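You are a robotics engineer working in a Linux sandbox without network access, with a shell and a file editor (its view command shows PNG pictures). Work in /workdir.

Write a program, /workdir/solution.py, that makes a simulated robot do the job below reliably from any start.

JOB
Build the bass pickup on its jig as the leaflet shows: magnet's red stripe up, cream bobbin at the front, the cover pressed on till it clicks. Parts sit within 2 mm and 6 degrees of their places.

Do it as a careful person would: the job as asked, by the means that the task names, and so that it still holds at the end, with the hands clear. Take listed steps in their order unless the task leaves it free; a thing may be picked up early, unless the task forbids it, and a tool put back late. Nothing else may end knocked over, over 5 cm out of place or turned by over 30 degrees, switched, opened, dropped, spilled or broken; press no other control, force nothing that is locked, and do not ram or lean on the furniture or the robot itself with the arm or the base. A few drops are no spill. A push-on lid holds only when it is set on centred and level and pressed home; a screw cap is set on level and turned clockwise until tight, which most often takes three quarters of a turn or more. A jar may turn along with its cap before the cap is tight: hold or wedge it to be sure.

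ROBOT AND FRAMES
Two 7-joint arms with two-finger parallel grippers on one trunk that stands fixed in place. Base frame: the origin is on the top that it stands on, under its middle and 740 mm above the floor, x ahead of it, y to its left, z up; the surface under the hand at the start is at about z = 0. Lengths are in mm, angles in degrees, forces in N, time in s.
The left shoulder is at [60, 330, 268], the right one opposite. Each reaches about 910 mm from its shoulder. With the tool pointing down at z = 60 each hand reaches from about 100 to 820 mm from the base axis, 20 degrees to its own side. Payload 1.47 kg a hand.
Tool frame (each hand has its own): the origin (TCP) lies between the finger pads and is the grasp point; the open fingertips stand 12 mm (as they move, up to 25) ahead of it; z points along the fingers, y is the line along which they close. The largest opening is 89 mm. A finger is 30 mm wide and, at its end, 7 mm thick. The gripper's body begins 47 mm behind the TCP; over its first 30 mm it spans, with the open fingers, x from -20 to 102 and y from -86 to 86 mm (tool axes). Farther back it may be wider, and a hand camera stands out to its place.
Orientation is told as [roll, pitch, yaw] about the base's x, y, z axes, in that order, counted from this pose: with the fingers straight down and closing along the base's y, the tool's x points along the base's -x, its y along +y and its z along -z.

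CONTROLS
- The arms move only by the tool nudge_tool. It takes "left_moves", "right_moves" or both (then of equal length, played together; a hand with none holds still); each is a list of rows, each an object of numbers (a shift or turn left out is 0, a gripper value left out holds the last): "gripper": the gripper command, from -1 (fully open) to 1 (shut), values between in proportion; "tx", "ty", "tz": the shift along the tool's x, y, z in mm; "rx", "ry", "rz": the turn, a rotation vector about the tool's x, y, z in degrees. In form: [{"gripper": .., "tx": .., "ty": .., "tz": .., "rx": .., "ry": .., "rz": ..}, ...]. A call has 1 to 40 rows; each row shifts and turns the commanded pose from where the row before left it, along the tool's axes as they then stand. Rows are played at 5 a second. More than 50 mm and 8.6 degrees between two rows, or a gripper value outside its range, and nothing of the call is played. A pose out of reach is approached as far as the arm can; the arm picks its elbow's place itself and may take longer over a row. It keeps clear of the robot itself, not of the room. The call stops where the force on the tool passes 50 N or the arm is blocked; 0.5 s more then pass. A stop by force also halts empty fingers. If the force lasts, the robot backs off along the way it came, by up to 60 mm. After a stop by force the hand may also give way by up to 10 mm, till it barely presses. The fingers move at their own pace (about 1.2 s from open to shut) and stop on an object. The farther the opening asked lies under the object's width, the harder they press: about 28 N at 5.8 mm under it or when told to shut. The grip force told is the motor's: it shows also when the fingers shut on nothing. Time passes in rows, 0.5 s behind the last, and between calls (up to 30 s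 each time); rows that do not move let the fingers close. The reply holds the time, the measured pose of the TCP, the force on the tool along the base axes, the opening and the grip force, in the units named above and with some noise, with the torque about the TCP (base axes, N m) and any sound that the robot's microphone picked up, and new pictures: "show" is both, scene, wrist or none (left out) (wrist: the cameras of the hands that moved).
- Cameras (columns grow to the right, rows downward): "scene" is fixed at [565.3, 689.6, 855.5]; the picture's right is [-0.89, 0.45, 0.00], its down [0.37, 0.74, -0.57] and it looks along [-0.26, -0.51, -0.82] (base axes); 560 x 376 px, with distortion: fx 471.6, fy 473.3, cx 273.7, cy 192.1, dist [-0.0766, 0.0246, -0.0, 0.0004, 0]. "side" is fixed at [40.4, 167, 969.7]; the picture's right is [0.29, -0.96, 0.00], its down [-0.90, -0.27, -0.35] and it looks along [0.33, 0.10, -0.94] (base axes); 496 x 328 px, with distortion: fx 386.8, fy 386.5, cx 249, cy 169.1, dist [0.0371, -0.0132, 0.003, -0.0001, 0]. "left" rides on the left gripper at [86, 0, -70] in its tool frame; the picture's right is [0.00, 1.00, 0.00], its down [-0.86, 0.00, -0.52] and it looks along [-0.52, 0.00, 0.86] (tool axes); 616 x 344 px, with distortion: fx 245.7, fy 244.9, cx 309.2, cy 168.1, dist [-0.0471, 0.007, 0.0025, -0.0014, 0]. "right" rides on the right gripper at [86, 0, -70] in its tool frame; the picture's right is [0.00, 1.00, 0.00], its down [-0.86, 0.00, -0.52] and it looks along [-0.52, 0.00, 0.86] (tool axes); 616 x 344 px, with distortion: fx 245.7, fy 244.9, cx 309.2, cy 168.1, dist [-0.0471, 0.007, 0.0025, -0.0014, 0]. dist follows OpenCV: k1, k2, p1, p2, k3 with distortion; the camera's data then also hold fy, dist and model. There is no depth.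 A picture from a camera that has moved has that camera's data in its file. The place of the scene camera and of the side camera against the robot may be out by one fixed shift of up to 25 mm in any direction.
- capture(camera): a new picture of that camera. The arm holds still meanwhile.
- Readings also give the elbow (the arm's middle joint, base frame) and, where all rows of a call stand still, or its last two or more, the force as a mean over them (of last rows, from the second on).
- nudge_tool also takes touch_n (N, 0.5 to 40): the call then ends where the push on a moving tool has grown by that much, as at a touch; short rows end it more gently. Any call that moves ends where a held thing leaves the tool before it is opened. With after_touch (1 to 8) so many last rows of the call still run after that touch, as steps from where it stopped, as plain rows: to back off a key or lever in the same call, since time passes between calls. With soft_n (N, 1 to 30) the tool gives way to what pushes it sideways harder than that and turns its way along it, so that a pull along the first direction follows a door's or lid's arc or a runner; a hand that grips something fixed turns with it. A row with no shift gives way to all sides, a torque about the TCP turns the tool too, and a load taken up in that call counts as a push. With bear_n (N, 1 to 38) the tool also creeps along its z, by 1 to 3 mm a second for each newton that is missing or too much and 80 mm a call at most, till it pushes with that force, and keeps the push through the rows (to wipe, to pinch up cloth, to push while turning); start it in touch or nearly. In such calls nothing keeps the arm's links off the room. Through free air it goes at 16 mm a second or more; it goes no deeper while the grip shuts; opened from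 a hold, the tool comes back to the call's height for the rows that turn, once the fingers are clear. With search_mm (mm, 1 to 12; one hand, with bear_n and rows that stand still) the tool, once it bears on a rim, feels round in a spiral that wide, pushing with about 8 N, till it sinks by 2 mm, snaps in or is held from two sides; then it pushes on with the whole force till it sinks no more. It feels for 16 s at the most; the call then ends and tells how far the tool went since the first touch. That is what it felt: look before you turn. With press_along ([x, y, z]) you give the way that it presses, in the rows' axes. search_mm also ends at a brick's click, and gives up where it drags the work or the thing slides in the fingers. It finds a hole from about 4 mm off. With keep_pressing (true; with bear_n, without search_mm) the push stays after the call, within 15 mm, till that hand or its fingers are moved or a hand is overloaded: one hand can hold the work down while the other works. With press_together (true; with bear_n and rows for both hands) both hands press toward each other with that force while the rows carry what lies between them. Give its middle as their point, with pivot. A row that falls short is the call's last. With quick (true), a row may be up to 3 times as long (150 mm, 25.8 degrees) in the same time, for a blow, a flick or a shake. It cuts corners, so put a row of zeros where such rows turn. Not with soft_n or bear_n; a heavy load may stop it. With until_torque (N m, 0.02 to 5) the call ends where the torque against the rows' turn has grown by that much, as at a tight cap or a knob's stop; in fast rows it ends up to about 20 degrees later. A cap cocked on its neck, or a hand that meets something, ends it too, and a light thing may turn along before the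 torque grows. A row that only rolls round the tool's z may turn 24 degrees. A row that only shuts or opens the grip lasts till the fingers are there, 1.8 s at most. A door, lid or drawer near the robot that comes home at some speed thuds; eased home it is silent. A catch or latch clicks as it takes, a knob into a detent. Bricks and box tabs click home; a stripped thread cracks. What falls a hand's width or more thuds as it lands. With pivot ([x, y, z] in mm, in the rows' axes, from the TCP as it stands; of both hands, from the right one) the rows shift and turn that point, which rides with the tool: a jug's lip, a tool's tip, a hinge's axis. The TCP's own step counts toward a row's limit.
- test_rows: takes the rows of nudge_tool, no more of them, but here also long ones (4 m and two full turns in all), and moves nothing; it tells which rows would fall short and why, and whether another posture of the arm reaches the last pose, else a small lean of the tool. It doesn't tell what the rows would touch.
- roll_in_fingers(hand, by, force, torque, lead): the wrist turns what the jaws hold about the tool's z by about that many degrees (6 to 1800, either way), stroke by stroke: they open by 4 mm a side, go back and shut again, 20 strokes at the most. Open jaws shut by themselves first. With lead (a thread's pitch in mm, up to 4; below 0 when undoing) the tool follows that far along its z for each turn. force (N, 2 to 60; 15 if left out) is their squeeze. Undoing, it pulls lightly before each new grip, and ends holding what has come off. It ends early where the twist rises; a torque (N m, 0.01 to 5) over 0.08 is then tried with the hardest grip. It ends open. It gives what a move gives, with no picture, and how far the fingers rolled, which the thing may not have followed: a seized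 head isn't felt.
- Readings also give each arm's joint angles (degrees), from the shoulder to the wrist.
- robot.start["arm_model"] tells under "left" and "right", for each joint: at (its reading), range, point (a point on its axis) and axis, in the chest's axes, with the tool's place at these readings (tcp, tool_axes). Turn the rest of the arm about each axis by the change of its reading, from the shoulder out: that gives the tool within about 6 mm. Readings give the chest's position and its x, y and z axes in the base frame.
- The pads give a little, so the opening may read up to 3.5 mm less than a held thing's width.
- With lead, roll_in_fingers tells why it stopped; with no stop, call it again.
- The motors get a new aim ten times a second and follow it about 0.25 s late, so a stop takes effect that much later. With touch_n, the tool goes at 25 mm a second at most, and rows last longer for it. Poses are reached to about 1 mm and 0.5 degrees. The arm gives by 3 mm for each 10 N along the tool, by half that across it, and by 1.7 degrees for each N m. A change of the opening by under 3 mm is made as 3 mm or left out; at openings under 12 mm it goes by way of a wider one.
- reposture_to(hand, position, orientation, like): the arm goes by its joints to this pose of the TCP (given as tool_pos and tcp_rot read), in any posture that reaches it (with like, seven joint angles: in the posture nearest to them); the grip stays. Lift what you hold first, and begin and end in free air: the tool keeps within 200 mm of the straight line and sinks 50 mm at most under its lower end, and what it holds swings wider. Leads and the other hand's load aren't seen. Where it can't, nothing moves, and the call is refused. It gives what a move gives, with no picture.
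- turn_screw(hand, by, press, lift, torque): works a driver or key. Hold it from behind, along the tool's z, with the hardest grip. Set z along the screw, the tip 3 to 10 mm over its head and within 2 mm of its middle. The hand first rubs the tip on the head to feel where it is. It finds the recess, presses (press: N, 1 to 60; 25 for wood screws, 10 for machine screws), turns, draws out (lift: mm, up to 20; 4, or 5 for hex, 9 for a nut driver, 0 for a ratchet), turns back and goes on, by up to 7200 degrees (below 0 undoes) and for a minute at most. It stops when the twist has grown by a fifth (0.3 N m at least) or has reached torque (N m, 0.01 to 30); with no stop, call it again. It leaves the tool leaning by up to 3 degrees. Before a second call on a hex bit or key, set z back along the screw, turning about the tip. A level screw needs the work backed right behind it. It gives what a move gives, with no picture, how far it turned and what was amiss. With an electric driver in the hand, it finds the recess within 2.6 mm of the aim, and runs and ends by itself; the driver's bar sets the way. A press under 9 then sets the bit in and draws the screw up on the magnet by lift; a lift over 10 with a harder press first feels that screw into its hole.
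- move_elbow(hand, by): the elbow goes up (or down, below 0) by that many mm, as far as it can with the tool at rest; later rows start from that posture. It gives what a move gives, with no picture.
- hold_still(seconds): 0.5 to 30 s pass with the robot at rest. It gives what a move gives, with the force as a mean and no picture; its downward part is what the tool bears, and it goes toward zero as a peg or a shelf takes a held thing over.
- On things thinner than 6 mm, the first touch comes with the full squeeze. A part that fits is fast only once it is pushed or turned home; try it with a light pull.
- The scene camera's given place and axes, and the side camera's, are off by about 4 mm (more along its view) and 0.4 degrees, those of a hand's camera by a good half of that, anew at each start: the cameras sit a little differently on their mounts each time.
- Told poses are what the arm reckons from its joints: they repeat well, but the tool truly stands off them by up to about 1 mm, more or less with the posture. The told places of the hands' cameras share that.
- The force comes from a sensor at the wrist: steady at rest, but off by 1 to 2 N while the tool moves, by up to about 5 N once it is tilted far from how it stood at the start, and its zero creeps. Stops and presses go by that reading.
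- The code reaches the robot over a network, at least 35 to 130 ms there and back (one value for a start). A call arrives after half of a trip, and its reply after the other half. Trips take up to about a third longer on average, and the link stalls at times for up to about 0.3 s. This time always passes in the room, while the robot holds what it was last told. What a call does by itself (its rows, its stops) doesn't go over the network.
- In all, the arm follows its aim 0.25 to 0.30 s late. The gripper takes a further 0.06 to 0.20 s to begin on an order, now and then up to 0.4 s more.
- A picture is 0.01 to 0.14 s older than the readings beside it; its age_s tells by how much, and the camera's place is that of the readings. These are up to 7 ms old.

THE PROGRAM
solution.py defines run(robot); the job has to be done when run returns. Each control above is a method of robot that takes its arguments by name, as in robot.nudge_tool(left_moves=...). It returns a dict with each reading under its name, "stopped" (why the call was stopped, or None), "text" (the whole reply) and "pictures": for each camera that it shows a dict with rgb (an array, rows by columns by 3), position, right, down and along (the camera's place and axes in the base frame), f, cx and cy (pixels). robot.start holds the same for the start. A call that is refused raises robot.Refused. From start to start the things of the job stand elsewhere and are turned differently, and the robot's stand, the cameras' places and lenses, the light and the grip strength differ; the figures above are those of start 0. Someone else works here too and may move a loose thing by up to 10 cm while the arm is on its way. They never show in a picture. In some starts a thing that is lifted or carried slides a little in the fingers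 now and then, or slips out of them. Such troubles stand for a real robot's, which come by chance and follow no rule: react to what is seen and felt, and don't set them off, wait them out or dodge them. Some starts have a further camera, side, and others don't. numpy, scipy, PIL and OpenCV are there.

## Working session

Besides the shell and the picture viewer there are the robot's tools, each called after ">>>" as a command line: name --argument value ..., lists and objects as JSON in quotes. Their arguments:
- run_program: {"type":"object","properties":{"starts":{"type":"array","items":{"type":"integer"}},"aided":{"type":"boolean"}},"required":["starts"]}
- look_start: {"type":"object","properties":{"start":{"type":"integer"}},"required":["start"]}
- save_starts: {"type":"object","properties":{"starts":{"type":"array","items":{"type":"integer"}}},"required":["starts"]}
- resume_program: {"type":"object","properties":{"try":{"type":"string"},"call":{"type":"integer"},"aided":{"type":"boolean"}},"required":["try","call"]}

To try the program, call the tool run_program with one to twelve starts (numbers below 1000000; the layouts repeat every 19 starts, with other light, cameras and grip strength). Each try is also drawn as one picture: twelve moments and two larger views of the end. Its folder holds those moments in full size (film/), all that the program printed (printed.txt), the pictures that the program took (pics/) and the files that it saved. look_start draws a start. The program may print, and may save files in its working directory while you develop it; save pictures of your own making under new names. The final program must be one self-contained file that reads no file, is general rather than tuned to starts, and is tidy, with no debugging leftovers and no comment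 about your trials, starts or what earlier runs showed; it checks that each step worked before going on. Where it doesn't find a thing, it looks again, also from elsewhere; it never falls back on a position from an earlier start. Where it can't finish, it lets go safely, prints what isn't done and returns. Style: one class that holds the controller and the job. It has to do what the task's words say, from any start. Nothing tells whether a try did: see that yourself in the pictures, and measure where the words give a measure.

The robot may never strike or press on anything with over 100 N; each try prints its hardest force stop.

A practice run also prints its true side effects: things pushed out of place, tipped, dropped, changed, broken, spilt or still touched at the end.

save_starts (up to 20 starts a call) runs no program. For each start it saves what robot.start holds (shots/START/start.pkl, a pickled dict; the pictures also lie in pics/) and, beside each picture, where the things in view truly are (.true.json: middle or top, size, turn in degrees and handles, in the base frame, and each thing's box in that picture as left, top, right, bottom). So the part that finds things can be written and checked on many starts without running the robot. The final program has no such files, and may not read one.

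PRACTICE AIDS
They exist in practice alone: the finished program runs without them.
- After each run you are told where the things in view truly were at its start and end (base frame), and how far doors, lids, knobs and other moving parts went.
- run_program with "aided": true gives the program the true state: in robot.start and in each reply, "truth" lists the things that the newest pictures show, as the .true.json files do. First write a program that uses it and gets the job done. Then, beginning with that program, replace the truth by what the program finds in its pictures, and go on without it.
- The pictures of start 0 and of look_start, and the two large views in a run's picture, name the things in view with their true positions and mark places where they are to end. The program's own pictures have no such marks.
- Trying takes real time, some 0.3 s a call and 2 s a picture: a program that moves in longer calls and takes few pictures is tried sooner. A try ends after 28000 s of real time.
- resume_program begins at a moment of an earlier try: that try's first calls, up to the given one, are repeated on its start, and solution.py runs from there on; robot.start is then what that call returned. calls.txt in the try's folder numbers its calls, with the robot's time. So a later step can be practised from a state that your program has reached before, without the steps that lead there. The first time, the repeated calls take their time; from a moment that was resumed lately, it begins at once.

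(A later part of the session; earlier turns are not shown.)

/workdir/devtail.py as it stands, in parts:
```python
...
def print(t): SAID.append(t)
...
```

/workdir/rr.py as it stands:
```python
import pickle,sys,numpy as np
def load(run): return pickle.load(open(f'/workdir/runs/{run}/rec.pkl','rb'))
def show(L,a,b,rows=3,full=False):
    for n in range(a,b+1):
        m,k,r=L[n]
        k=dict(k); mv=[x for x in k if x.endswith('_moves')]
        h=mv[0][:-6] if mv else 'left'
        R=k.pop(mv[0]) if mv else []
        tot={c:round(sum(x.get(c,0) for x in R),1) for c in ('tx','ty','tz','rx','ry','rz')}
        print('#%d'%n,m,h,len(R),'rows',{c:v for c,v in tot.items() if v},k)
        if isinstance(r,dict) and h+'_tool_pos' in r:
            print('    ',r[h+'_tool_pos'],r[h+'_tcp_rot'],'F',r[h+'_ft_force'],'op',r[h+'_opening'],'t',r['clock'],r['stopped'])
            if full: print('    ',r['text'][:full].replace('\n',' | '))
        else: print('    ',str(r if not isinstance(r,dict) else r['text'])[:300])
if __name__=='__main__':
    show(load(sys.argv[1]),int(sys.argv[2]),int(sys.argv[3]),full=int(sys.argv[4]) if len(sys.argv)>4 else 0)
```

>>> run_program --starts '[0,1,2,3,6,7,8,15]'

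```text
start 0: the program ran to its end; ended at 1495 s after 577 calls; force stops 0; side effects: none; picture: runs/016_start0/film.png
truly, at the start (base frame, mm): brass baseplate middle [306.0, 337.0, 9.0], turned 92.0 degrees; bar magnet middle [465.0, 210.0, 3.0], turned 51.0 degrees; cream bobbin middle [564.0, 228.0, 7.0], turned -124.0 degrees; black bobbin middle [532.0, 348.0, 7.0], turned -142.0 degrees; pole piece middle [263.0, 59.0, 13.0], turned 118.0 degrees; pole piece middle [203.0, 186.0, 13.0], turned 112.0 degrees; pole piece middle [68.0, 160.0, 13.0], turned 114.0 degrees; pole piece middle [350.0, 56.0, 13.0], turned -12.0 degrees; pole piece middle [514.0, 253.0, 13.0], turned 174.0 degrees; pole piece middle [435.0, 242.0, 5.0], turned 45.0 degrees; pole piece middle [214.0, 276.0, 13.0], turned -15.0 degrees; pole piece middle [390.0, 159.0, 13.0], turned 141.0 degrees; pickup cover middle [291.0, -16.0, 11.0], turned -154.0 degrees; leaflet middle [608.0, 16.0, 133.0], turned -146.0 degrees; magnet rest middle [424.0, 127.0, 5.0], turned -135.0 degrees; pole rack middle [191.0, 92.0, 7.0], turned -135.0 degrees
truly, at the end (base frame, mm): brass baseplate middle [354.0, 198.0, 29.0], turned 45.0 degrees; bar magnet middle [355.0, 199.0, 26.0], turned 45.0 degrees; cream bobbin middle [564.0, 228.0, 7.0], turned -124.0 degrees; black bobbin middle [532.0, 348.0, 7.0], turned -142.0 degrees; pole piece middle [263.0, 59.0, 13.0], turned 118.0 degrees; pole piece middle [203.0, 186.0, 13.0], turned 112.0 degrees; pole piece middle [68.0, 160.0, 13.0], turned 114.0 degrees; pole piece middle [350.0, 56.0, 13.0], turned -12.0 degrees; pole piece middle [514.0, 253.0, 13.0], turned 174.0 degrees; pole piece middle [435.0, 242.0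, 5.0], turned 45.0 degrees; pole piece middle [214.0, 276.0, 13.0], turned -15.0 degrees; pole piece middle [390.0, 159.0, 13.0], turned 141.0 degrees; pickup cover middle [291.0, -16.0, 11.0], turned -154.0 degrees; magnet rest middle [424.0, 127.0, 5.0], turned -135.0 degrees; pole rack middle [191.0, 92.0, 7.0], turned -135.0 degrees; baseplate rest middle [456.0, 371.0, 6.0], turned -135.0 degrees
9 setbacks; Stopped: too many setbacks. Not fitted: magnet, cream bobbin, black bobbin, cover; poles in: 0 of 8.

start 1: the program ran to its end; ended at 1482 s after 584 calls; force stops 0; side effects: none; picture: runs/016_start1/film.png
truly, at the start (base frame, mm): brass baseplate middle [623.0, 223.0, 9.0], turned -115.0 degrees; bar magnet middle [392.0, 135.0, 5.0], turned -22.0 degrees; cream bobbin middle [567.0, 254.0, 7.0], turned -148.0 degrees; black bobbin middle [535.0, 315.0, 7.0], turned -136.0 degrees; pole piece middle [349.0, -85.0, 13.0], turned -41.0 degrees; pole piece middle [466.0, 300.0, 13.0], turned -114.0 degrees; pole piece middle [482.0, 178.0, 13.0], turned 62.0 degrees; pole piece middle [525.0, 89.0, 13.0], turned -175.0 degrees; pole piece middle [261.0, 229.0, 13.0], turned 28.0 degrees; pole piece middle [233.0, 243.0, 13.0], turned -23.0 degrees; pole piece middle [200.0, -27.0, 13.0], turned -174.0 degrees; pole piece middle [342.0, 256.0, 13.0], turned -109.0 degrees; pickup cover middle [401.0, 2.0, 11.0], turned -154.0 degrees; baseplate rest middle [456.0, 371.0, 6.0], turned -135.0 degrees; leaflet middle [575.0, -53.0, 133.0], turned -135.0 degrees; magnet rest middle [414.0, 119.0, 5.0], turned -139.0 degrees
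truly, at the end (base frame, mm): brass baseplate middle [354.0, 198.0, 29.0], turned -135.0 degrees; bar magnet middle [354.0, 198.0, 25.0], turned 45.0 degrees; cream bobbin middle [567.0, 254.0, 7.0], turned -148.0 degrees; black bobbin middle [535.0, 315.0, 7.0], turned -136.0 degrees; pole piece middle [349.0, -85.0, 13.0], turned -41.0 degrees; pole piece middle [466.0, 300.0, 13.0], turned -114.0 degrees; pole piece middle [482.0, 178.0, 13.0], turned 62.0 degrees; pole piece middle [525.0, 89.0, 13.0], turned -175.0 degrees; pole piece middle [261.0, 229.0, 13.0], turned 28.0 degrees; pole piece middle [233.0, 243.0, 13.0], turned -23.0 degrees; pole piece middle [200.0, -27.0, 13.0], turned -174.0 degrees; pole piece middle [342.0, 256.0, 13.0], turned -109.0 degrees; pickup cover middle [401.0, 2.0, 11.0], turned -154.0 degrees; magnet rest middle [415.0, 119.0, 5.0], turned -139.0 degrees; pole rack middle [191.0, 92.0, 7.0], turned -135.0 degrees; duct tape middle [219.0, -445.0, 24.0], turned -115.0 degrees
9 setbacks; Stopped: too many setbacks. Not fitted: magnet, cream bobbin, black bobbin, cover; poles in: 0 of 8.

start 2: the program ran to its end; ended at 1525 s after 641 calls; force stops 0; side effects: none; picture: runs/016_start2/film.png
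truly, at the start (base frame, mm): brass baseplate middle [292.0, 356.0, 16.0], turned -170.0 degrees; bar magnet middle [377.0, 61.0, 11.0], turned 105.0 degrees; cream bobbin middle [503.0, 103.0, 7.0], turned -138.0 degrees; black bobbin middle [471.0, 325.0, 7.0], turned -155.0 degrees; pole piece middle [468.0, 161.0, 13.0], turned 81.0 degrees; pole piece middle [407.0, 10.0, 13.0], turned 111.0 degrees; pole piece middle [131.0, 144.0, 13.0], turned -166.0 degrees; pole piece middle [86.0, 157.0, 13.0], turned -73.0 degrees; pole piece middle [45.0, 150.0, 13.0], turned 112.0 degrees; pole piece middle [303.0, 38.0, 13.0], turned 44.0 degrees; pole piece middle [218.0, 291.0, 13.0], turned 2.0 degrees; pole piece middle [155.0, 195.0, 13.0], turned 26.0 degrees; pickup cover middle [246.0, -19.0, 11.0], turned -118.0 degrees; baseplate rest middle [374.0, 343.0, 6.0], turned -148.0 degrees; leaflet middle [548.0, -67.0, 133.0], turned -143.0 degrees; magnet rest middle [389.0, 92.0, 5.0], turned -135.0 degrees
truly, at the end (base frame, mm): brass baseplate middle [319.0, 162.0, 29.0], turned 45.0 degrees; bar magnet middle [319.0, 162.0, 25.0], turned -135.0 degrees; cream bobbin middle [503.0, 103.0, 7.0], turned -138.0 degrees; black bobbin middle [471.0, 325.0, 7.0], turned -155.0 degrees; pole piece middle [468.0, 161.0, 13.0], turned 81.0 degrees; pole piece middle [407.0, 10.0, 13.0], turned 111.0 degrees; pole piece middle [131.0, 144.0, 13.0], turned -166.0 degrees; pole piece middle [86.0, 157.0, 13.0], turned -73.0 degrees; pole piece middle [45.0, 150.0, 13.0], turned 112.0 degrees; pole piece middle [303.0, 38.0, 13.0], turned 44.0 degrees; pole piece middle [218.0, 291.0, 13.0], turned 2.0 degrees; pole piece middle [155.0, 195.0, 13.0], turned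 26.0 degrees; pickup cover middle [246.0, -19.0, 11.0], turned -118.0 degrees; magnet rest middle [389.0, 92.0, 5.0], turned -135.0 degrees; baseplate rest middle [374.0, 343.0, 6.0], turned -148.0 degrees; pole rack middle [156.0, 57.0, 7.0], turned -135.0 degrees
9 setbacks; Stopped: too many setbacks. Not fitted: magnet, cream bobbin, black bobbin, cover; poles in: 0 of 8.

start 3: the program ran to its end; ended at 1322 s after 529 calls; force stops 0; side effects: none; picture: runs/016_start3/film.png
truly, at the start (base frame, mm): brass baseplate middle [509.0, 172.0, 17.0], turned 120.0 degrees; bar magnet middle [410.0, 129.0, 5.0], turned 151.0 degrees; cream bobbin middle [499.0, 227.0, 7.0], turned -128.0 degrees; black bobbin middle [492.0, 294.0, 7.0], turned -130.0 degrees; pole piece middle [102.0, 61.0, 13.0], turned -47.0 degrees; pole piece middle [245.0, 73.0, 5.0], turned 7.0 degrees; pole piece middle [157.0, 188.0, 13.0], turned 41.0 degrees; pole piece middle [215.0, 313.0, 13.0], turned -178.0 degrees; pole piece middle [190.0, -21.0, 13.0], turned 35.0 degrees; pole piece middle [419.0, 173.0, 13.0], turned 27.0 degrees; pole piece middle [226.0, 26.0, 13.0], turned 167.0 degrees; pole piece middle [46.0, 203.0, 13.0], turned -105.0 degrees; pickup cover middle [346.0, 71.0, 11.0], turned -173.0 degrees; leaflet middle [623.0, 4.0, 133.0], turned -138.0 degrees; magnet rest middle [438.0, 124.0, 5.0], turned -128.0 degrees; baseplate rest middle [456.0, 371.0, 6.0], turned -135.0 degrees
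truly, at the end (base frame, mm): brass baseplate middle [354.0, 198.0, 29.0], turned 45.0 degrees; bar magnet middle [354.0, 198.0, 25.0], turned -135.0 degrees; cream bobbin middle [499.0, 227.0, 7.0], turned -128.0 degrees; black bobbin middle [492.0, 294.0, 7.0], turned -130.0 degrees; pole piece middle [102.0, 61.0, 13.0], turned -47.0 degrees; pole piece middle [245.0, 73.0, 5.0], turned 7.0 degrees; pole piece middle [157.0, 188.0, 13.0], turned 41.0 degrees; pole piece middle [215.0, 313.0, 13.0], turned -178.0 degrees; pole piece middle [190.0, -21.0, 13.0], turned 35.0 degrees; pole piece middle [419.0, 173.0, 13.0], turned 27.0 degrees; pole piece middle [226.0, 26.0, 13.0], turned 167.0 degrees; pole piece middle [46.0, 203.0, 13.0], turned -105.0 degrees; pickup cover middle [346.0, 71.0, 11.0], turned -173.0 degrees; magnet rest middle [440.0, 123.0, 5.0], turned -128.0 degrees; pole rack middle [188.0, 107.0, 7.0], turned -153.0 degrees; baseplate rest middle [456.0, 371.0, 6.0], turned -135.0 degrees
9 setbacks; Stopped: too many setbacks. Not fitted: magnet, cream bobbin, black bobbin, cover; poles in: 0 of 8.

start 6: the program ran to its end; ended at 496 s after 262 calls; force stops 0; side effects: none; picture: runs/016_start6/film.png
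truly, at the start (base frame, mm): brass baseplate middle [177.0, -43.0, 17.0], turned 76.0 degrees; bar magnet middle [431.0, -272.0, 3.0], turned -173.0 degrees; cream bobbin middle [329.0, -60.0, 7.0], turned -60.0 degrees; black bobbin middle [197.0, -96.0, 7.0], turned -93.0 degrees; pole piece middle [380.0, -148.0, 13.0], turned 6.0 degrees; pole piece middle [368.0, -365.0, 13.0], turned -76.0 degrees; pole piece middle [432.0, -204.0, 13.0], turned 73.0 degrees; pole piece middle [171.0, -248.0, 13.0], turned 67.0 degrees; pole piece middle [178.0, -178.0, 13.0], turned 36.0 degrees; pole piece middle [176.0, -573.0, 13.0], turned 176.0 degrees; pole piece middle [154.0, -492.0, 13.0], turned 163.0 degrees; pole piece middle [291.0, -153.0, 13.0], turned 136.0 degrees; pickup cover middle [328.0, -431.0, 11.0], turned 5.0 degrees; pole rack middle [220.0, -450.0, 7.0], turned -90.0 degrees; leaflet middle [604.0, -223.0, 133.0], turned -93.0 degrees; magnet rest middle [360.0, -260.0, 5.0], turned -90.0 degrees
truly, at the end (base frame, mm): brass baseplate middle [261.0, -260.0, 29.0], turned 90.0 degrees; bar magnet middle [261.0, -259.0, 25.0], turned -90.0 degrees; cream bobbin middle [249.0, -260.0, 35.0], turned -90.0 degrees; black bobbin middle [272.0, -260.0, 35.0], turned -90.0 degrees; pole piece middle [272.0, -232.0, 35.0], turned 79.0 degrees; pole piece middle [249.0, -289.0, 35.0], turned 10.0 degrees; pole piece middle [272.0, -251.0, 35.0], turned 145.0 degrees; pole piece middle [249.0, -251.0, 35.0], turned 124.0 degrees; pole piece middle [249.0, -270.0, 35.0], turned 65.0 degrees; pole piece middle [273.0, -288.0, 35.0], turned -34.0 degrees; pole piece middle [272.0, -269.0, 35.0], turned -51.0 degrees; pole piece middle [249.0, -232.0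, 35.0], turned -168.0 degrees; pickup cover middle [261.0, -260.0, 33.0], turned 90.0 degrees; magnet rest middle [360.0, -260.0, 5.0], turned -90.0 degrees; pole rack middle [220.0, -450.0, 7.0], turned -90.0 degrees; baseplate rest middle [112.0, -75.0, 6.0], turned -92.0 degrees
0 setbacks; The pickup is built and the cover has clicked.

start 7: the program ran to its end; ended at 1459 s after 533 calls; force stops 0; side effects: none; picture: runs/016_start7/film.png
truly, at the start (base frame, mm): brass baseplate middle [331.0, 348.0, 9.0], turned 137.0 degrees; bar magnet middle [495.0, 213.0, 3.0], turned 84.0 degrees; cream bobbin middle [551.0, 188.0, 7.0], turned -104.0 degrees; black bobbin middle [484.0, 288.0, 7.0], turned 45.0 degrees; pole piece middle [367.0, -18.0, 13.0], turned 100.0 degrees; pole piece middle [217.0, 6.0, 13.0], turned 12.0 degrees; pole piece middle [262.0, -16.0, 13.0], turned -137.0 degrees; pole piece middle [312.0, 246.0, 13.0], turned -120.0 degrees; pole piece middle [217.0, 335.0, 13.0], turned 100.0 degrees; pole piece middle [247.0, 166.0, 13.0], turned -79.0 degrees; pole piece middle [157.0, 246.0, 13.0], turned 54.0 degrees; pole piece middle [234.0, 212.0, 13.0], turned 115.0 degrees; pickup cover middle [331.0, 70.0, 11.0], turned -7.0 degrees; magnet rest middle [424.0, 127.0, 5.0], turned -135.0 degrees; leaflet middle [611.0, 5.0, 133.0], turned -139.0 degrees; pole rack middle [191.0, 92.0, 7.0], turned -135.0 degrees
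truly, at the end (base frame, mm): brass baseplate middle [353.0, 198.0, 29.0], turned 45.0 degrees; bar magnet middle [353.0, 198.0, 25.0], turned 45.0 degrees; cream bobbin middle [551.0, 188.0, 7.0], turned -104.0 degrees; black bobbin middle [484.0, 288.0, 7.0], turned 45.0 degrees; pole piece middle [367.0, -18.0, 13.0], turned 100.0 degrees; pole piece middle [217.0, 6.0, 13.0], turned 12.0 degrees; pole piece middle [262.0, -16.0, 13.0], turned -137.0 degrees; pole piece middle [312.0, 246.0, 13.0], turned -120.0 degrees; pole piece middle [217.0, 335.0, 13.0], turned 100.0 degrees; pole piece middle [247.0, 166.0, 13.0], turned -79.0 degrees; pole piece middle [157.0, 246.0, 13.0], turned 54.0 degrees; pole piece middle [234.0, 212.0, 13.0], turned 115.0 degrees; pickup cover middle [331.0, 70.0, 11.0], turned -7.0 degrees; baseplate rest middle [456.0, 371.0, 6.0], turned -135.0 degrees; magnet rest middle [424.0, 127.0, 5.0], turned -135.0 degrees; duct tape middle [219.0, -446.0, 24.0], turned -115.0 degrees
10 setbacks; Stopped: too many setbacks. Not fitted: magnet, cream bobbin, black bobbin, cover; poles in: 0 of 8.

start 8: the program ran to its end; ended at 582 s after 231 calls; force stops 0; side effects: none; picture: runs/016_start8/film.png
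truly, at the start (base frame, mm): brass baseplate middle [268.0, 131.0, 16.0], turned -1.0 degrees; bar magnet middle [358.0, 101.0, 9.0], turned 128.0 degrees; cream bobbin middle [133.0, 155.0, 7.0], turned 31.0 degrees; black bobbin middle [143.0, 40.0, 7.0], turned -18.0 degrees; pole piece middle [514.0, 29.0, 13.0], turned -150.0 degrees; pole piece middle [242.0, 229.0, 13.0], turned -98.0 degrees; pole piece middle [625.0, 131.0, 13.0], turned -106.0 degrees; pole piece middle [603.0, -96.0, 13.0], turned -75.0 degrees; pole piece middle [260.0, -104.0, 13.0], turned 42.0 degrees; pole piece middle [387.0, -114.0, 13.0], turned 68.0 degrees; pole piece middle [589.0, 11.0, 13.0], turned 34.0 degrees; pole piece middle [350.0, -143.0, 13.0], turned 168.0 degrees; pickup cover middle [470.0, 156.0, 11.0], turned -18.0 degrees; leaflet middle [396.0, 367.0, 133.0], turned 0.0 degrees; magnet rest middle [319.0, 129.0, 5.0], turned 1.0 degrees; pole rack middle [500.0, -30.0, 7.0], turned 0.0 degrees
truly, at the end (base frame, mm): brass baseplate middle [310.0, 10.0, 29.0], turned 0.0 degrees; bar magnet middle [312.0, 11.0, 26.0], turned 180.0 degrees; cream bobbin middle [133.0, 155.0, 7.0], turned 31.0 degrees; black bobbin middle [143.0, 40.0, 7.0], turned -18.0 degrees; pole piece middle [514.0, 29.0, 13.0], turned -150.0 degrees; pole piece middle [242.0, 229.0, 13.0], turned -98.0 degrees; pole piece middle [625.0, 131.0, 13.0], turned -106.0 degrees; pole piece middle [603.0, -96.0, 13.0], turned -75.0 degrees; pole piece middle [260.0, -104.0, 13.0], turned 42.0 degrees; pole piece middle [387.0, -114.0, 13.0], turned 68.0 degrees; pole piece middle [589.0, 11.0, 13.0], turned 34.0 degrees; pole piece middle [350.0, -143.0, 13.0], turned 168.0 degrees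; pickup cover middle [470.0, 156.0, 11.0], turned -18.0 degrees; magnet rest middle [319.0, 129.0, 5.0], turned 1.0 degrees; leaflet middle [396.0, 367.0, 133.0], turned 0.0 degrees; pole rack middle [500.0, -30.0, 7.0], turned 0.0 degrees
14 setbacks; Stopped: too many setbacks. Not fitted: cream bobbin, black bobbin, cover; poles in: 0 of 8.

start 15: the program ran to its end; ended at 542 s after 214 calls; force stops 0; side effects: none; picture: runs/016_start15/film.png
truly, at the start (base frame, mm): brass baseplate middle [560.0, -89.0, 9.0], turned 75.0 degrees; bar magnet middle [341.0, -108.0, 13.0], turned 152.0 degrees; cream bobbin middle [477.0, -156.0, 7.0], turned -161.0 degrees; black bobbin middle [477.0, -93.0, 7.0], turned -161.0 degrees; pole piece middle [145.0, -45.0, 13.0], turned 4.0 degrees; pole piece middle [77.0, -57.0, 13.0], turned 26.0 degrees; pole piece middle [167.0, 102.0, 13.0], turned -176.0 degrees; pole piece middle [326.0, 84.0, 13.0], turned 148.0 degrees; pole piece middle [205.0, -35.0, 13.0], turned -174.0 degrees; pole piece middle [281.0, 178.0, 13.0], turned -8.0 degrees; pole piece middle [425.0, 53.0, 13.0], turned -128.0 degrees; pole piece middle [244.0, 48.0, 13.0], turned -83.0 degrees; pickup cover middle [232.0, -118.0, 11.0], turned 148.0 degrees; leaflet middle [359.0, -310.0, 133.0], turned -175.0 degrees; magnet rest middle [340.0, -110.0, 5.0], turned 180.0 degrees; baseplate rest middle [535.0, 40.0, 6.0], turned 180.0 degrees
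truly, at the end (base frame, mm): brass baseplate middle [340.0, -9.0, 29.0], turned -180.0 degrees; bar magnet middle [341.0, -108.0, 13.0], turned 152.0 degrees; cream bobbin middle [477.0, -156.0, 7.0], turned -161.0 degrees; black bobbin middle [477.0, -93.0, 7.0], turned -161.0 degrees; pole piece middle [145.0, -45.0, 13.0], turned 4.0 degrees; pole piece middle [77.0, -57.0, 13.0], turned 26.0 degrees; pole piece middle [167.0, 102.0, 13.0], turned -176.0 degrees; pole piece middle [326.0, 84.0, 13.0], turned 148.0 degrees; pole piece middle [205.0, -35.0, 13.0], turned -174.0 degrees; pole piece middle [281.0, 178.0, 13.0], turned -8.0 degrees; pole piece middle [425.0, 53.0, 13.0], turned -128.0 degrees; pole piece middle [244.0, 48.0, 13.0], turned -83.0 degrees; pickup cover middle [232.0, -118.0, 11.0], turned 148.0 degrees; magnet rest middle [340.0, -110.0, 5.0], turned 180.0 degrees; pole rack middle [150.0, 30.0, 7.0], turned 180.0 degrees; baseplate rest middle [535.0, 40.0, 6.0], turned 180.0 degrees
9 setbacks; Stopped: too many setbacks. Not fitted: magnet, cream bobbin, black bobbin, cover; poles in: 0 of 8.
```

```bash
cd /workdir; for s in 0 1 2 3 7; do echo "== $s"; grep -A4 -m1 "is_seated(magnet" runs/016_start$s/trace.txt | cut -c1-200; done; echo; echo == 8; awk '/fit_part\(magnet/{c++} c>=1' runs/016_start8/trace.txt | grep -v "choose\|things" | head -50 | cut -c1-200; echo == 15;  awk '/fit_part\(magnet/{c++} c>=1' runs/016_start15/trace.txt | head -30 | cut -c1-200
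```

```text
== 0
 is_seated(magnet) #45 t126 r366
  choose() -> <[354.4,197.1,117.1,0.0,0.0,134.8] c=0.00>
  search([v46 v47]) -> [<magnet [355.9,197.1,21.6,0.0,0.0,50.0] s=0.26>]
 is_seated -> False
 !! the magnet does not sit right #47 t131 r380
== 1
 is_seated(magnet) #49 t131 r395
  choose() -> <[354.3,198.2,117.1,0.0,0.0,134.9] c=0.00>
  search([v50 v51]) -> [<magnet [354.3,198.2,21.6,0.0,0.0,50.0] s=0.25>]
 is_seated -> False
 !! the magnet does not sit right #51 t136 r407
== 2
 is_seated(magnet) #75 t195 r575
  choose() -> <[317.9,162.5,117.1,0.0,0.0,134.6] c=0.00>
  search([v76 v77]) -> [<magnet [317.9,162.5,21.6,0.0,0.0,40.0] s=0.26>]
 is_seated -> False
 !! the magnet does not sit right #77 t200 r588
== 3
 is_seated(magnet) #43 t112 r323
  choose() -> <[352.2,198.0,117.1,0.0,0.0,150.9] c=0.00>
  choose() -> <[352.2,198.0,117.1,0.0,0.0,60.9] c=0.39>
  search([v44 v45]) -> []
 is_seated -> False
== 7
 is_seated(magnet) #60 t185 r574
  choose() -> <[352.3,197.9,117.1,0.0,0.0,135.3] c=0.00>
  search([v61 v62]) -> [<magnet [353.8,197.9,21.6,0.0,0.0,50.0] s=0.26>]
 is_seated -> False
 !! the magnet does not sit right #62 t192 r589

== 8
fit_part(magnet False) #35 t96 r274
 measure(<magnet [359.3,101.0,0.0,0.0,0.0,120.0] s=0.50> <[359.3,101.0,26.1,0.0,0.0,120.0] c=0.01>) #35 t96 r274
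  search([v36 v37]) -> [<magnet [356.3,99.5,0.0,0.0,0.0,130.0] s=0.47>]
  fit([v36 v37]) -> [[357.5,100.4,0.2,0.0,0.0,127.2] 0.50]
  align() -> [356.8,100.7,5.0,1.9,-9.8,128.7]
  fit([v36 v37]) -> [[357.4,100.5,6.4,-1.5,-11.2,127.9] 0.89]
 take(<magnet [357.4,100.5,6.4,-1.5,-11.2,127.9] s=0.50> <[359.9,96.1,32.0,-1.5,-11.2,127.9] c=0.00>) #37 t102 r291
  play#40 ['touch_n'] [360.4,95.7,31.8,-1.4,-10.8,128.0] F[0.2,0.2,0.5] op19.2 gf0  
  play#41 [] [360.4,95.7,31.8,-1.4,-10.8,128.0] F[0.3,0.2,0.4] op0.0 gf20  
  play#42 [] [360.4,95.7,31.8,-1.4,-10.8,128.0] F[0.3,0.2,0.4] op18.8 gf0  
  !! the magnet is not between the fingers #42 t110 r312
recover() #42 t110 r312
fit_part(magnet True) #43 t111 r315
 is_seated(magnet) #43 t111 r315
  search([v44 v45]) -> []
 is_seated -> False
 survey([357.4,100.5]) #45 t116 r329
 measure(<magnet [418.9,109.5,0.0,0.0,0.0,110.0] s=0.65> <[418.9,109.5,26.1,0.0,0.0,110.0] c=0.03>) #49 t130 r367
  search([v50 v51]) -> [<magnet [418.9,109.5,0.0,0.0,0.0,110.0] s=0.67>]
  fit([v50 v51]) -> [[418.9,109.0,-0.6,0.0,-0.0,114.1] 0.93]
  align() -> [419.0,109.0,-2.3,-0.9,0.1,114.0]
  fit([v50 v51]) -> [[418.9,109.1,-0.9,-0.8,0.0,114.1] 0.99]
 take(<magnet [418.9,109.1,-0.9,-0.8,0.0,114.1] s=0.65> <[418.5,109.0,25.1,-0.8,0.0,114.1] c=0.02>) #51 t143 r395
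  play#54 ['touch_n'] [418.4,108.5,25.2,-0.7,0.0,114.0] F[0.6,-0.2,0.9] op19.2 gf0  
  play#55 [] [418.4,108.6,25.2,-0.7,0.0,114.0] F[0.6,0.4,0.3] op12.0 gf28  
 insert([309.7,9.7,21.6,0.0,0.0,-0.3]) #56 t151 r418
  fit([v57]) -> [[308.2,10.1,47.1,-0.2,-0.5,179.4] 0.95]
  hold change [1.1,0.3,-1.2,-0.0,-0.5,-0.1]
  play#59 ['touch_n'] [311.1,10.5,50.3,0.1,0.4,179.5] F[0.2,0.3,0.9] op12.0 gf28 the force on the tool changed by as much as  
  play#60 ['touch_n'] [311.1,10.4,50.0,0.1,0.4,179.6] F[0.4,-0.1,-0.1] op12.0 gf28 the force on the tool changed by as much as  
 play#61 [] [311.1,10.4,49.9,0.1,0.4,179.6] F[0.5,0.3,0.2] op18.8 gf0  
 is_seated(magnet) #62 t162 r459
  search([v63 v64]) -> [<magnet [311.2,9.7,21.6,0.0,0.0,0.0] s=0.31>]
  fit([v63 v64]) -> [[311.5,10.3,23.0,0.0,-3.1,-0.5] 0.95]
 is_seated -> False
 !! the magnet does not sit right #64 t167 r473
recover() #64 t167 r473
 play#65 [] [309.9,10.0,117.0,0.1,-0.1,89.7] F[0.5,0.5,0.1] op88.8 gf0  
fit_part(magnet True) #65 t168 r475
 is_seated(magnet) #65 t168 r475
  search([v66 v67]) -> [<magnet [311.2,11.2,21.6,0.0,0.0,0.0] s=0.34>]
  fit([v66 v67]) -> [[311.4,10.6,22.4,0.3,-2.6,-0.3] 0.99]
 is_seated -> False
 survey([309.8,9.5]) #67 t172 r491
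 survey([309.8,9.5]) #71 t187 r533
 survey([539.8,8.1]) #75 t202 r573
 survey([426.0,208.0]) #79 t217 r616
  play#81 [] [492.5,41.1,165.1,-0.4,-0.3,13.0] F[0.3,0.6,0.1] op88.8 gf0 the arm was blocked (forearm on something ou 
  !! the left hand did not get where it was sent #81 t221 r626
recover() #81 t221 r626
== 15
fit_part(magnet False) #35 t98 r285
 survey([339.4,-9.6]) #35 t98 r285
  choose() -> <[339.4,-9.6,162.1,0.0,0.0,93.9] c=1.12>
  choose() -> <[339.4,-9.6,162.1,0.0,0.0,-176.1] c=0.04>
  choose() -> <[339.4,-9.6,162.1,0.0,0.0,-86.1] c=0.04>
  choose() -> <[339.4,-9.6,162.1,0.0,0.0,3.9] c=1.12>
  things [v36 v37 v38 v39] pole 423,52 0.98; pole 325,83 0.97; pole 205,-35 0.96; pole 281,176 0.96; pole 244,48 0.95; pole 146,-44 0.92; pole 78,-57 0.85; black bobbin 475,-92 0.81; pole 169,97 0.58;
 survey([109.4,-9.5]) #39 t112 r324
  choose() -> <[221.3,-12.5,162.1,0.0,0.0,18.1] c=1.12>
  choose() -> <[221.3,-12.5,162.1,0.0,0.0,-71.9] c=0.04>
  choose() -> <[221.3,-12.5,162.1,0.0,0.0,-161.9] c=0.04>
  choose() -> <[221.3,-12.5,162.1,0.0,0.0,108.1] c=1.12>
  things [v41 v43 v45 v47] pole 145,-44 0.97; pole 243,48 0.97; pole 78,-57 0.96; pole 166,101 0.96; pole 324,83 0.95; pole 422,52 0.94; pole 204,-35 0.92; pole 279,176 0.82; black bobbin 475,-92 0.81
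 survey([224.3,-208.7]) #47 t127 r365
  choose() -> <[254.4,-109.3,162.1,0.0,0.0,93.6] c=1.12>
  choose() -> <[254.4,-109.3,162.1,0.0,0.0,-176.4] c=0.04>
  choose() -> <[254.4,-109.3,162.1,0.0,0.0,-86.4] c=0.04>
  choose() -> <[254.4,-109.3,162.1,0.0,0.0,3.6] c=1.12>
  things [v49 v51 v53 v55] pole 204,-35 0.99; pole 146,-44 0.98; pole 78,-57 0.97; pole 243,48 0.97; pole 324,83 0.96; pole 166,101 0.93; pole 279,176 0.82; black bobbin 474,-91 0.75; cover 230,-117 0
 survey([454.3,-208.8]) #55 t144 r404
  choose() -> <[412.6,-96.4,162.1,0.0,0.0,-11.5] c=1.12>
  choose() -> <[412.6,-96.4,162.1,0.0,0.0,-101.5] c=0.04>
  choose() -> <[412.6,-96.4,162.1,0.0,0.0,168.5] c=0.04>
  choose() -> <[412.6,-96.4,162.1,0.0,0.0,78.5] c=1.12>
  things [v57 v59 v61 v63] pole 146,-44 0.98; pole 78,-57 0.97; pole 425,52 0.97; pole 207,-35 0.95; pole 166,101 0.93; black bobbin 477,-92 0.85; pole 246,47 0.84; pole 279,176 0.82; cream bobbin 477
 survey([569.4,-9.7]) #63 t162 r450
  choose() -> <[567.9,-10.6,162.1,0.0,0.0,77.2] c=1.12>
  choose() -> <[567.9,-10.6,162.1,0.0,0.0,167.2] c=0.04>
  choose() -> <[567.9,-10.6,162.1,0.0,0.0,-102.8] c=0.04>
  choose() -> <[567.9,-10.6,162.1,0.0,0.0,-12.8] c=1.12>
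```

```bash
cd /workdir; grep -h "hold change" -B1 runs/016_start*/trace.txt | grep -v "^--" | paste - - | awk '{print $3,$4,$7}' | head -30; python - <<'E'
from rr import *
L=load('016_start8')
show(L,79,82)
for n in (79,80,81): print(L[n][2].get('left_joint angles'),L[n][2].get('left_elbow'))
E
grep "!!" runs/016_start8/trace.txt | cut -c1-150|head -14; grep "blocked" runs/016_start*/trace.txt | cut -c1-170 | head
```

```text
[[354.8,197.6,46.8,1.7,0.2,45.5] 0.94] [0.2,-0.0,-1.4,1.6,-0.1,0.0]
[[353.9,195.4,46.5,0.2,0.5,45.5] 0.94] [-1.5,-0.3,-2.3,0.0,0.6,0.1]
[[354.3,196.0,46.9,0.2,0.8,45.2] 0.88] [-1.5,-0.8,-1.7,0.0,0.9,-0.0]
[[355.0,196.0,47.0,-0.4,0.7,45.3] 0.94] [-1.4,-0.6,-1.6,0.0,1.1,0.1]
[[354.1,195.7,47.2,-0.2,0.9,45.3] 0.90] [-1.6,-0.6,-1.8,0.0,0.7,0.1]
[[353.4,195.0,46.4,-0.1,0.4,45.2] 0.89] [-1.8,-0.6,-1.8,0.0,0.7,0.1]
[[354.3,195.6,47.7,-0.1,0.6,45.4] 0.93] [-1.3,-0.7,-1.2,0.0,0.6,0.3]
[[353.9,195.2,47.1,-0.1,0.5,45.2] 0.89] [-1.2,-0.9,-1.7,0.0,0.5,0.1]
[[353.1,196.3,46.6,0.0,0.7,45.2] 0.87] [-1.8,-0.7,-2.0,0.0,0.9,0.0]
[[353.8,195.9,46.9,-0.2,0.9,45.4] 0.90] [-1.5,-0.5,-2.2,0.0,1.1,0.1]
[[354.9,199.3,47.9,-0.3,0.1,45.0] 1.00] [0.1,0.4,-0.3,-0.2,-0.1,0.0]
[[354.0,199.0,47.8,0.0,0.2,-135.2] 0.90] [0.1,-0.3,-1.4,0.0,-0.2,-0.1]
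[[354.0,197.6,49.0,-0.2,-0.5,44.5] 0.89] [-0.2,0.3,0.1,-0.0,-0.5,-0.1]
[[353.4,198.5,48.2,-0.1,-0.5,44.6] 0.91] [-0.2,0.2,-0.9,-0.0,-0.5,-0.0]
[[353.7,198.1,48.4,-0.1,-0.4,44.7] 0.91] [-0.4,0.1,-0.6,-0.0,-0.2,-0.0]
[[354.2,198.2,48.6,0.0,-0.0,44.9] 0.88] [-0.0,0.1,-0.4,-0.0,0.3,0.1]
[[353.4,198.4,48.3,-0.0,-0.4,44.6] 0.95] [-0.1,0.5,-0.6,-0.0,-0.5,-0.1]
[[353.8,199.1,48.5,0.1,-0.2,44.6] 0.92] [-0.4,0.4,-0.8,-0.0,-0.1,-0.0]
[[353.6,198.3,48.5,-0.1,0.2,44.8] 0.91] [-0.2,0.1,-0.3,0.0,-0.1,-0.0]
[[354.3,198.0,48.4,-0.2,-0.5,44.9] 0.94] [-0.2,0.3,-0.6,-0.0,-0.4,-0.1]
[[338.6,-9.3,49.3,-0.1,-0.2,180.0] 0.96] [0.2,0.2,-0.4,-0.0,-0.0,0.0]
[[317.6,163.0,48.8,0.3,0.6,-134.5] 0.95] [0.0,-0.8,-0.7,0.1,0.6,0.4]
[[318.1,162.9,48.5,0.1,0.6,-135.2] 0.89] [0.0,-0.0,-0.6,0.0,0.6,0.0]
[[316.7,161.5,47.9,-0.1,0.2,44.6] 0.78] [-0.9,0.0,-1.2,-0.0,-0.0,-0.1]
[[317.6,161.7,47.3,-0.1,1.2,44.7] 0.84] [-1.1,-0.1,-1.4,0.0,1.2,0.0]
[[317.2,161.4,48.6,-0.3,0.3,44.6] 0.82] [-0.8,0.1,-0.5,0.0,0.4,-0.1]
[[317.2,161.9,48.4,-0.0,0.5,44.8] 0.88] [-1.0,-0.2,-1.1,0.0,0.6,-0.1]
[[317.9,161.3,47.6,-0.2,1.3,44.7] 0.79] [-1.3,-0.2,-0.9,0.0,1.3,-0.0]
[[317.7,162.2,48.5,-0.1,-0.3,44.6] 0.80] [-0.1,-0.1,-0.5,0.0,-0.2,-0.0]
[[317.6,161.6,48.5,-0.2,0.1,44.6] 0.86] [-0.7,-0.4,-1.2,0.0,0.5,0.0]
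#79 nudge_tool left 15 rows {'rz': 90.0} {'show': 'wrist'}
     [540.0, 8.1, 162.0] [0.0, 0.2, 10.8] F [0.1, 0.4, 0.2] op 88.8 t 217.1 None
#80 test_rows left 1 rows {'tx': 99.9, 'ty': 168.9, 'tz': -0.1, 'rz': -7.2} {}
     every row is in reach
#81 nudge_tool left 8 rows {'tx': 91.2, 'ty': 173.6, 'tz': -0.1, 'rz': -7.2} {'show': 'wrist'}
     [492.5, 41.1, 165.1] [-0.4, -0.3, 13.0] F [0.3, 0.6, 0.1] op 88.8 t 221.1 stopped in row 4 (left hand): the arm was blocked (forearm on something outside); the commanded pose is now the measured one
#82 nudge_tool left 1 rows {} {'show': 'none'}
     [492.5, 41.1, 165.0] [-0.4, -0.3, 12.9] F [0.1, 0.5, 0.1] op 88.8 t 221.9 None
[-20.9, 64.7, 87.7, 91.3, -64.6, 87.5, -99.9] [326.9, 376.1, 391.0]
None None
[-32.8, 63.0, 93.4, 106.7, -63.4, 85.0, -93.3] [307.0, 425.8, 404.0]
  !! the magnet is not between the fingers #42 t110 r312
 !! the magnet does not sit right #64 t167 r473
  !! the left hand did not get where it was sent #81 t221 r626
  !! the left hand did not get where it was sent #83 t223 r633
  !! the left hand did not get where it was sent #85 t226 r642
  !! the left hand did not get where it was sent #91 t234 r666
  !! the left hand did not get where it was sent #96 t243 r691
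  !! the left hand did not get where it was sent #117 t300 r827
  !! the left hand did not get where it was sent #147 t374 r1012
  !! the left hand did not get where it was sent #152 t384 r1039
  !! the left hand did not get where it was sent #173 t439 r1173
  !! the left hand did not get where it was sent #203 t514 r1368
  !! the left hand did not get where it was sent #208 t524 r1393
  !! the left hand did not get where it was sent #229 t579 r1533
runs/016_start15/trace.txt:  play#82 [] [333.3,-87.9,99.2,0.0,0.1,-114.9] F[0.2,0.1,0.0] op88.3 gf0 the arm was blocked (forearm on something ou 
runs/016_start15/trace.txt:  play#107 [] [245.8,-75.2,161.4,0.1,0.4,6.9] F[0.0,-0.2,0.0] op88.3 gf0 the arm was blocked (forearm on something ou 
runs/016_start15/trace.txt:  play#124 [] [236.5,-57.8,160.3,-0.4,0.0,11.8] F[0.0,0.1,0.1] op88.3 gf0 the arm was blocked (forearm on something ou 
runs/016_start15/trace.txt:  play#141 [] [232.1,-28.8,161.4,-0.2,0.0,14.1] F[-0.1,-0.1,0.1] op88.3 gf0 the arm was blocked (forearm on something ou 
runs/016_start15/trace.txt:  play#158 [] [227.4,-15.5,162.1,-0.4,-0.7,15.9] F[-0.1,-0.1,0.1] op88.3 gf0 the arm was blocked (forearm on something ou 
runs/016_start15/trace.txt:  play#194 [] [467.6,96.7,163.1,-0.4,0.5,91.7] F[0.2,-0.1,-0.1] op88.3 gf0 the arm was blocked (upper arm on something  
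runs/016_start15/trace.txt:  play#200 [] [338.9,-10.1,160.4,0.2,-0.2,-115.5] F[-0.1,0.0,0.1] op88.3 gf0 the arm was blocked (upper arm on something  
runs/016_start15/trace.txt:  play#206 [] [339.8,-10.4,161.3,0.0,-0.4,-96.2] F[0.3,-0.1,-0.2] op88.3 gf0 the arm was blocked (upper arm on something  
runs/016_start15/trace.txt:  play#212 [] [339.4,-10.0,162.2,0.0,-0.3,-88.3] F[0.1,0.0,0.0] op88.3 gf0 the arm was blocked (upper arm on something  
runs/016_start15/trace.txt:play#214 [] [337.7,-7.9,190.8,0.0,0.0,-87.9] F[0.4,-0.2,-0.2] op88.3 gf0 the arm was blocked (upper arm on something  
```

```bash
cd /workdir; for s in 0 1 2 3 6 7 8 15; do echo "== $s"; grep -m1 "things" runs/016_start$s/trace.txt | sed 's/\[.*\]//; s/pole/p/g; s/ bobbin//g' | cut -c1-420; done; grep "!!" runs/016_start{2,3,7}/trace.txt | grep -v "no magnet\|sit right" | cut -c1-150 | head
```

```text
== 0
  things  p 265,59 0.95; p 352,56 0.92; p 206,185 0.91; p 216,273 0.91; p 512,252 0.90; p 390,158 0.87; baseplate 306,335 0.83; p 74,158 0.82; lying p 437,239 0.76; black 530,347 0.73; magnet 464,209 0.71; cream 562,227 0.57; cover 294,-13 0.42; lying p 725,212 0.33; lying p 387,-17 0.30; lying p 45,160 0.29; lying p 599,248 0.29
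== 1
  things  p 235,243 0.95; p 262,230 0.95; p 481,179 0.92; p 524,92 0.84; p 465,299 0.83; p 203,-23 0.80; p 350,-79 0.74; black 534,315 0.71; p 343,256 0.69; baseplate 622,225 0.69; magnet 393,136 0.59; cream 566,255 0.57; cover 400,9 0.35; lying p 653,160 0.33; lying p 344,-109 0.32; lying p 191,-41 0.29; lying p 569,349 0.29
== 2
  things  p 219,289 0.94; p 158,195 0.93; p 133,145 0.90; p 466,161 0.89; p 405,13 0.87; p 303,40 0.86; p 89,157 0.86; p 49,150 0.77; black 470,323 0.70; baseplate 292,361 0.64; cream 502,105 0.61; cover 246,-15 0.48; magnet 377,59 0.36; p -64,247 0.35; p -53,259 0.35; lying p 327,-118 0.34; lying p 647,133 0.33
== 3
  things  p 418,174 0.92; p 216,312 0.91; p 159,188 0.87; lying p 245,72 0.86; p 227,27 0.85; p 50,202 0.82; p 191,-19 0.79; p 104,62 0.78; black 489,292 0.73; baseplate 511,174 0.66; magnet 410,129 0.61; cover 345,74 0.51; cream 521,256 0.35; lying p 707,213 0.33; lying p 407,-70 0.32; lying p 18,209 0.30; lying p 662,177 0.28
== 6
  things  p 173,-249 0.95; p 180,-179 0.95; p 379,-149 0.93; p 368,-363 0.93; p 292,-154 0.91; p 431,-204 0.91; p 157,-490 0.81; p 178,-570 0.79; cream 329,-60 0.64; magnet 430,-272 0.61; baseplate 181,-38 0.61; black 201,-100 0.53; cover 329,-426 0.44; p 556,3 0.38; p -49,-16 0.38; p 394,-265 0.36; p 23,52 0.35
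== 7
  things  p 312,247 0.96; p 235,213 0.95; p 262,-13 0.91; p 247,167 0.90; p 218,335 0.90; p 366,-14 0.89; p 217,9 0.89; p 158,247 0.82; baseplate 331,349 0.81; black 481,287 0.69; magnet 492,214 0.62; cover 329,73 0.56; cream 549,189 0.56; p 747,193 0.38; lying p 696,209 0.32; p 738,195 0.32; lying p 558,152 0.31
== 8
  things  p 386,-113 0.95; p 349,-141 0.91; p 260,-102 0.91; p 512,28 0.82; p 600,-95 0.82; p 588,10 0.80; p 244,228 0.77; black 146,42 0.77; p 624,129 0.73; baseplate 270,134 0.69; cream 136,156 0.54; magnet 359,101 0.50; cover 468,152 0.41; lying p 190,277 0.36; p -76,-17 0.34; lying p 91,152 0.32; p -67,-18 0.32
== 15
  things  p 423,52 0.97; p 325,83 0.97; p 205,-35 0.96; p 244,48 0.95; p 281,176 0.94; p 146,-44 0.92; p 78,-57 0.85; p 167,101 0.85; baseplate 557,-88 0.72; black 473,-92 0.72; cream 475,-156 0.59; lying p -28,59 0.54; cover 231,-116 0.53; p 446,328 0.40; magnet 341,-110 0.39; p -1,50 0.33; lying p 555,-200 0.33
runs/016_start3/trace.txt:  !! the fingers met something beside the magnet #42 t110 r319
runs/016_start3/trace.txt:  !! the fingers met something beside the magnet #60 t147 r419
runs/016_start7/trace.txt:  !! the baseplate is not between the fingers #23 t81 r226
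runs/016_start7/trace.txt:  !! the magnet is not between the fingers #186 t511 r1432
runs/016_start7/trace.txt:  !! the magnet could not be measured #372 t1009 r2718
runs/016_start7/trace.txt:  !! the magnet could not be measured #425 t1158 r3096
runs/016_start7/trace.txt:  !! the magnet could not be measured #478 t1306 r3474
runs/016_start7/trace.txt:  !! the magnet could not be measured #531 t1456 r3799
```

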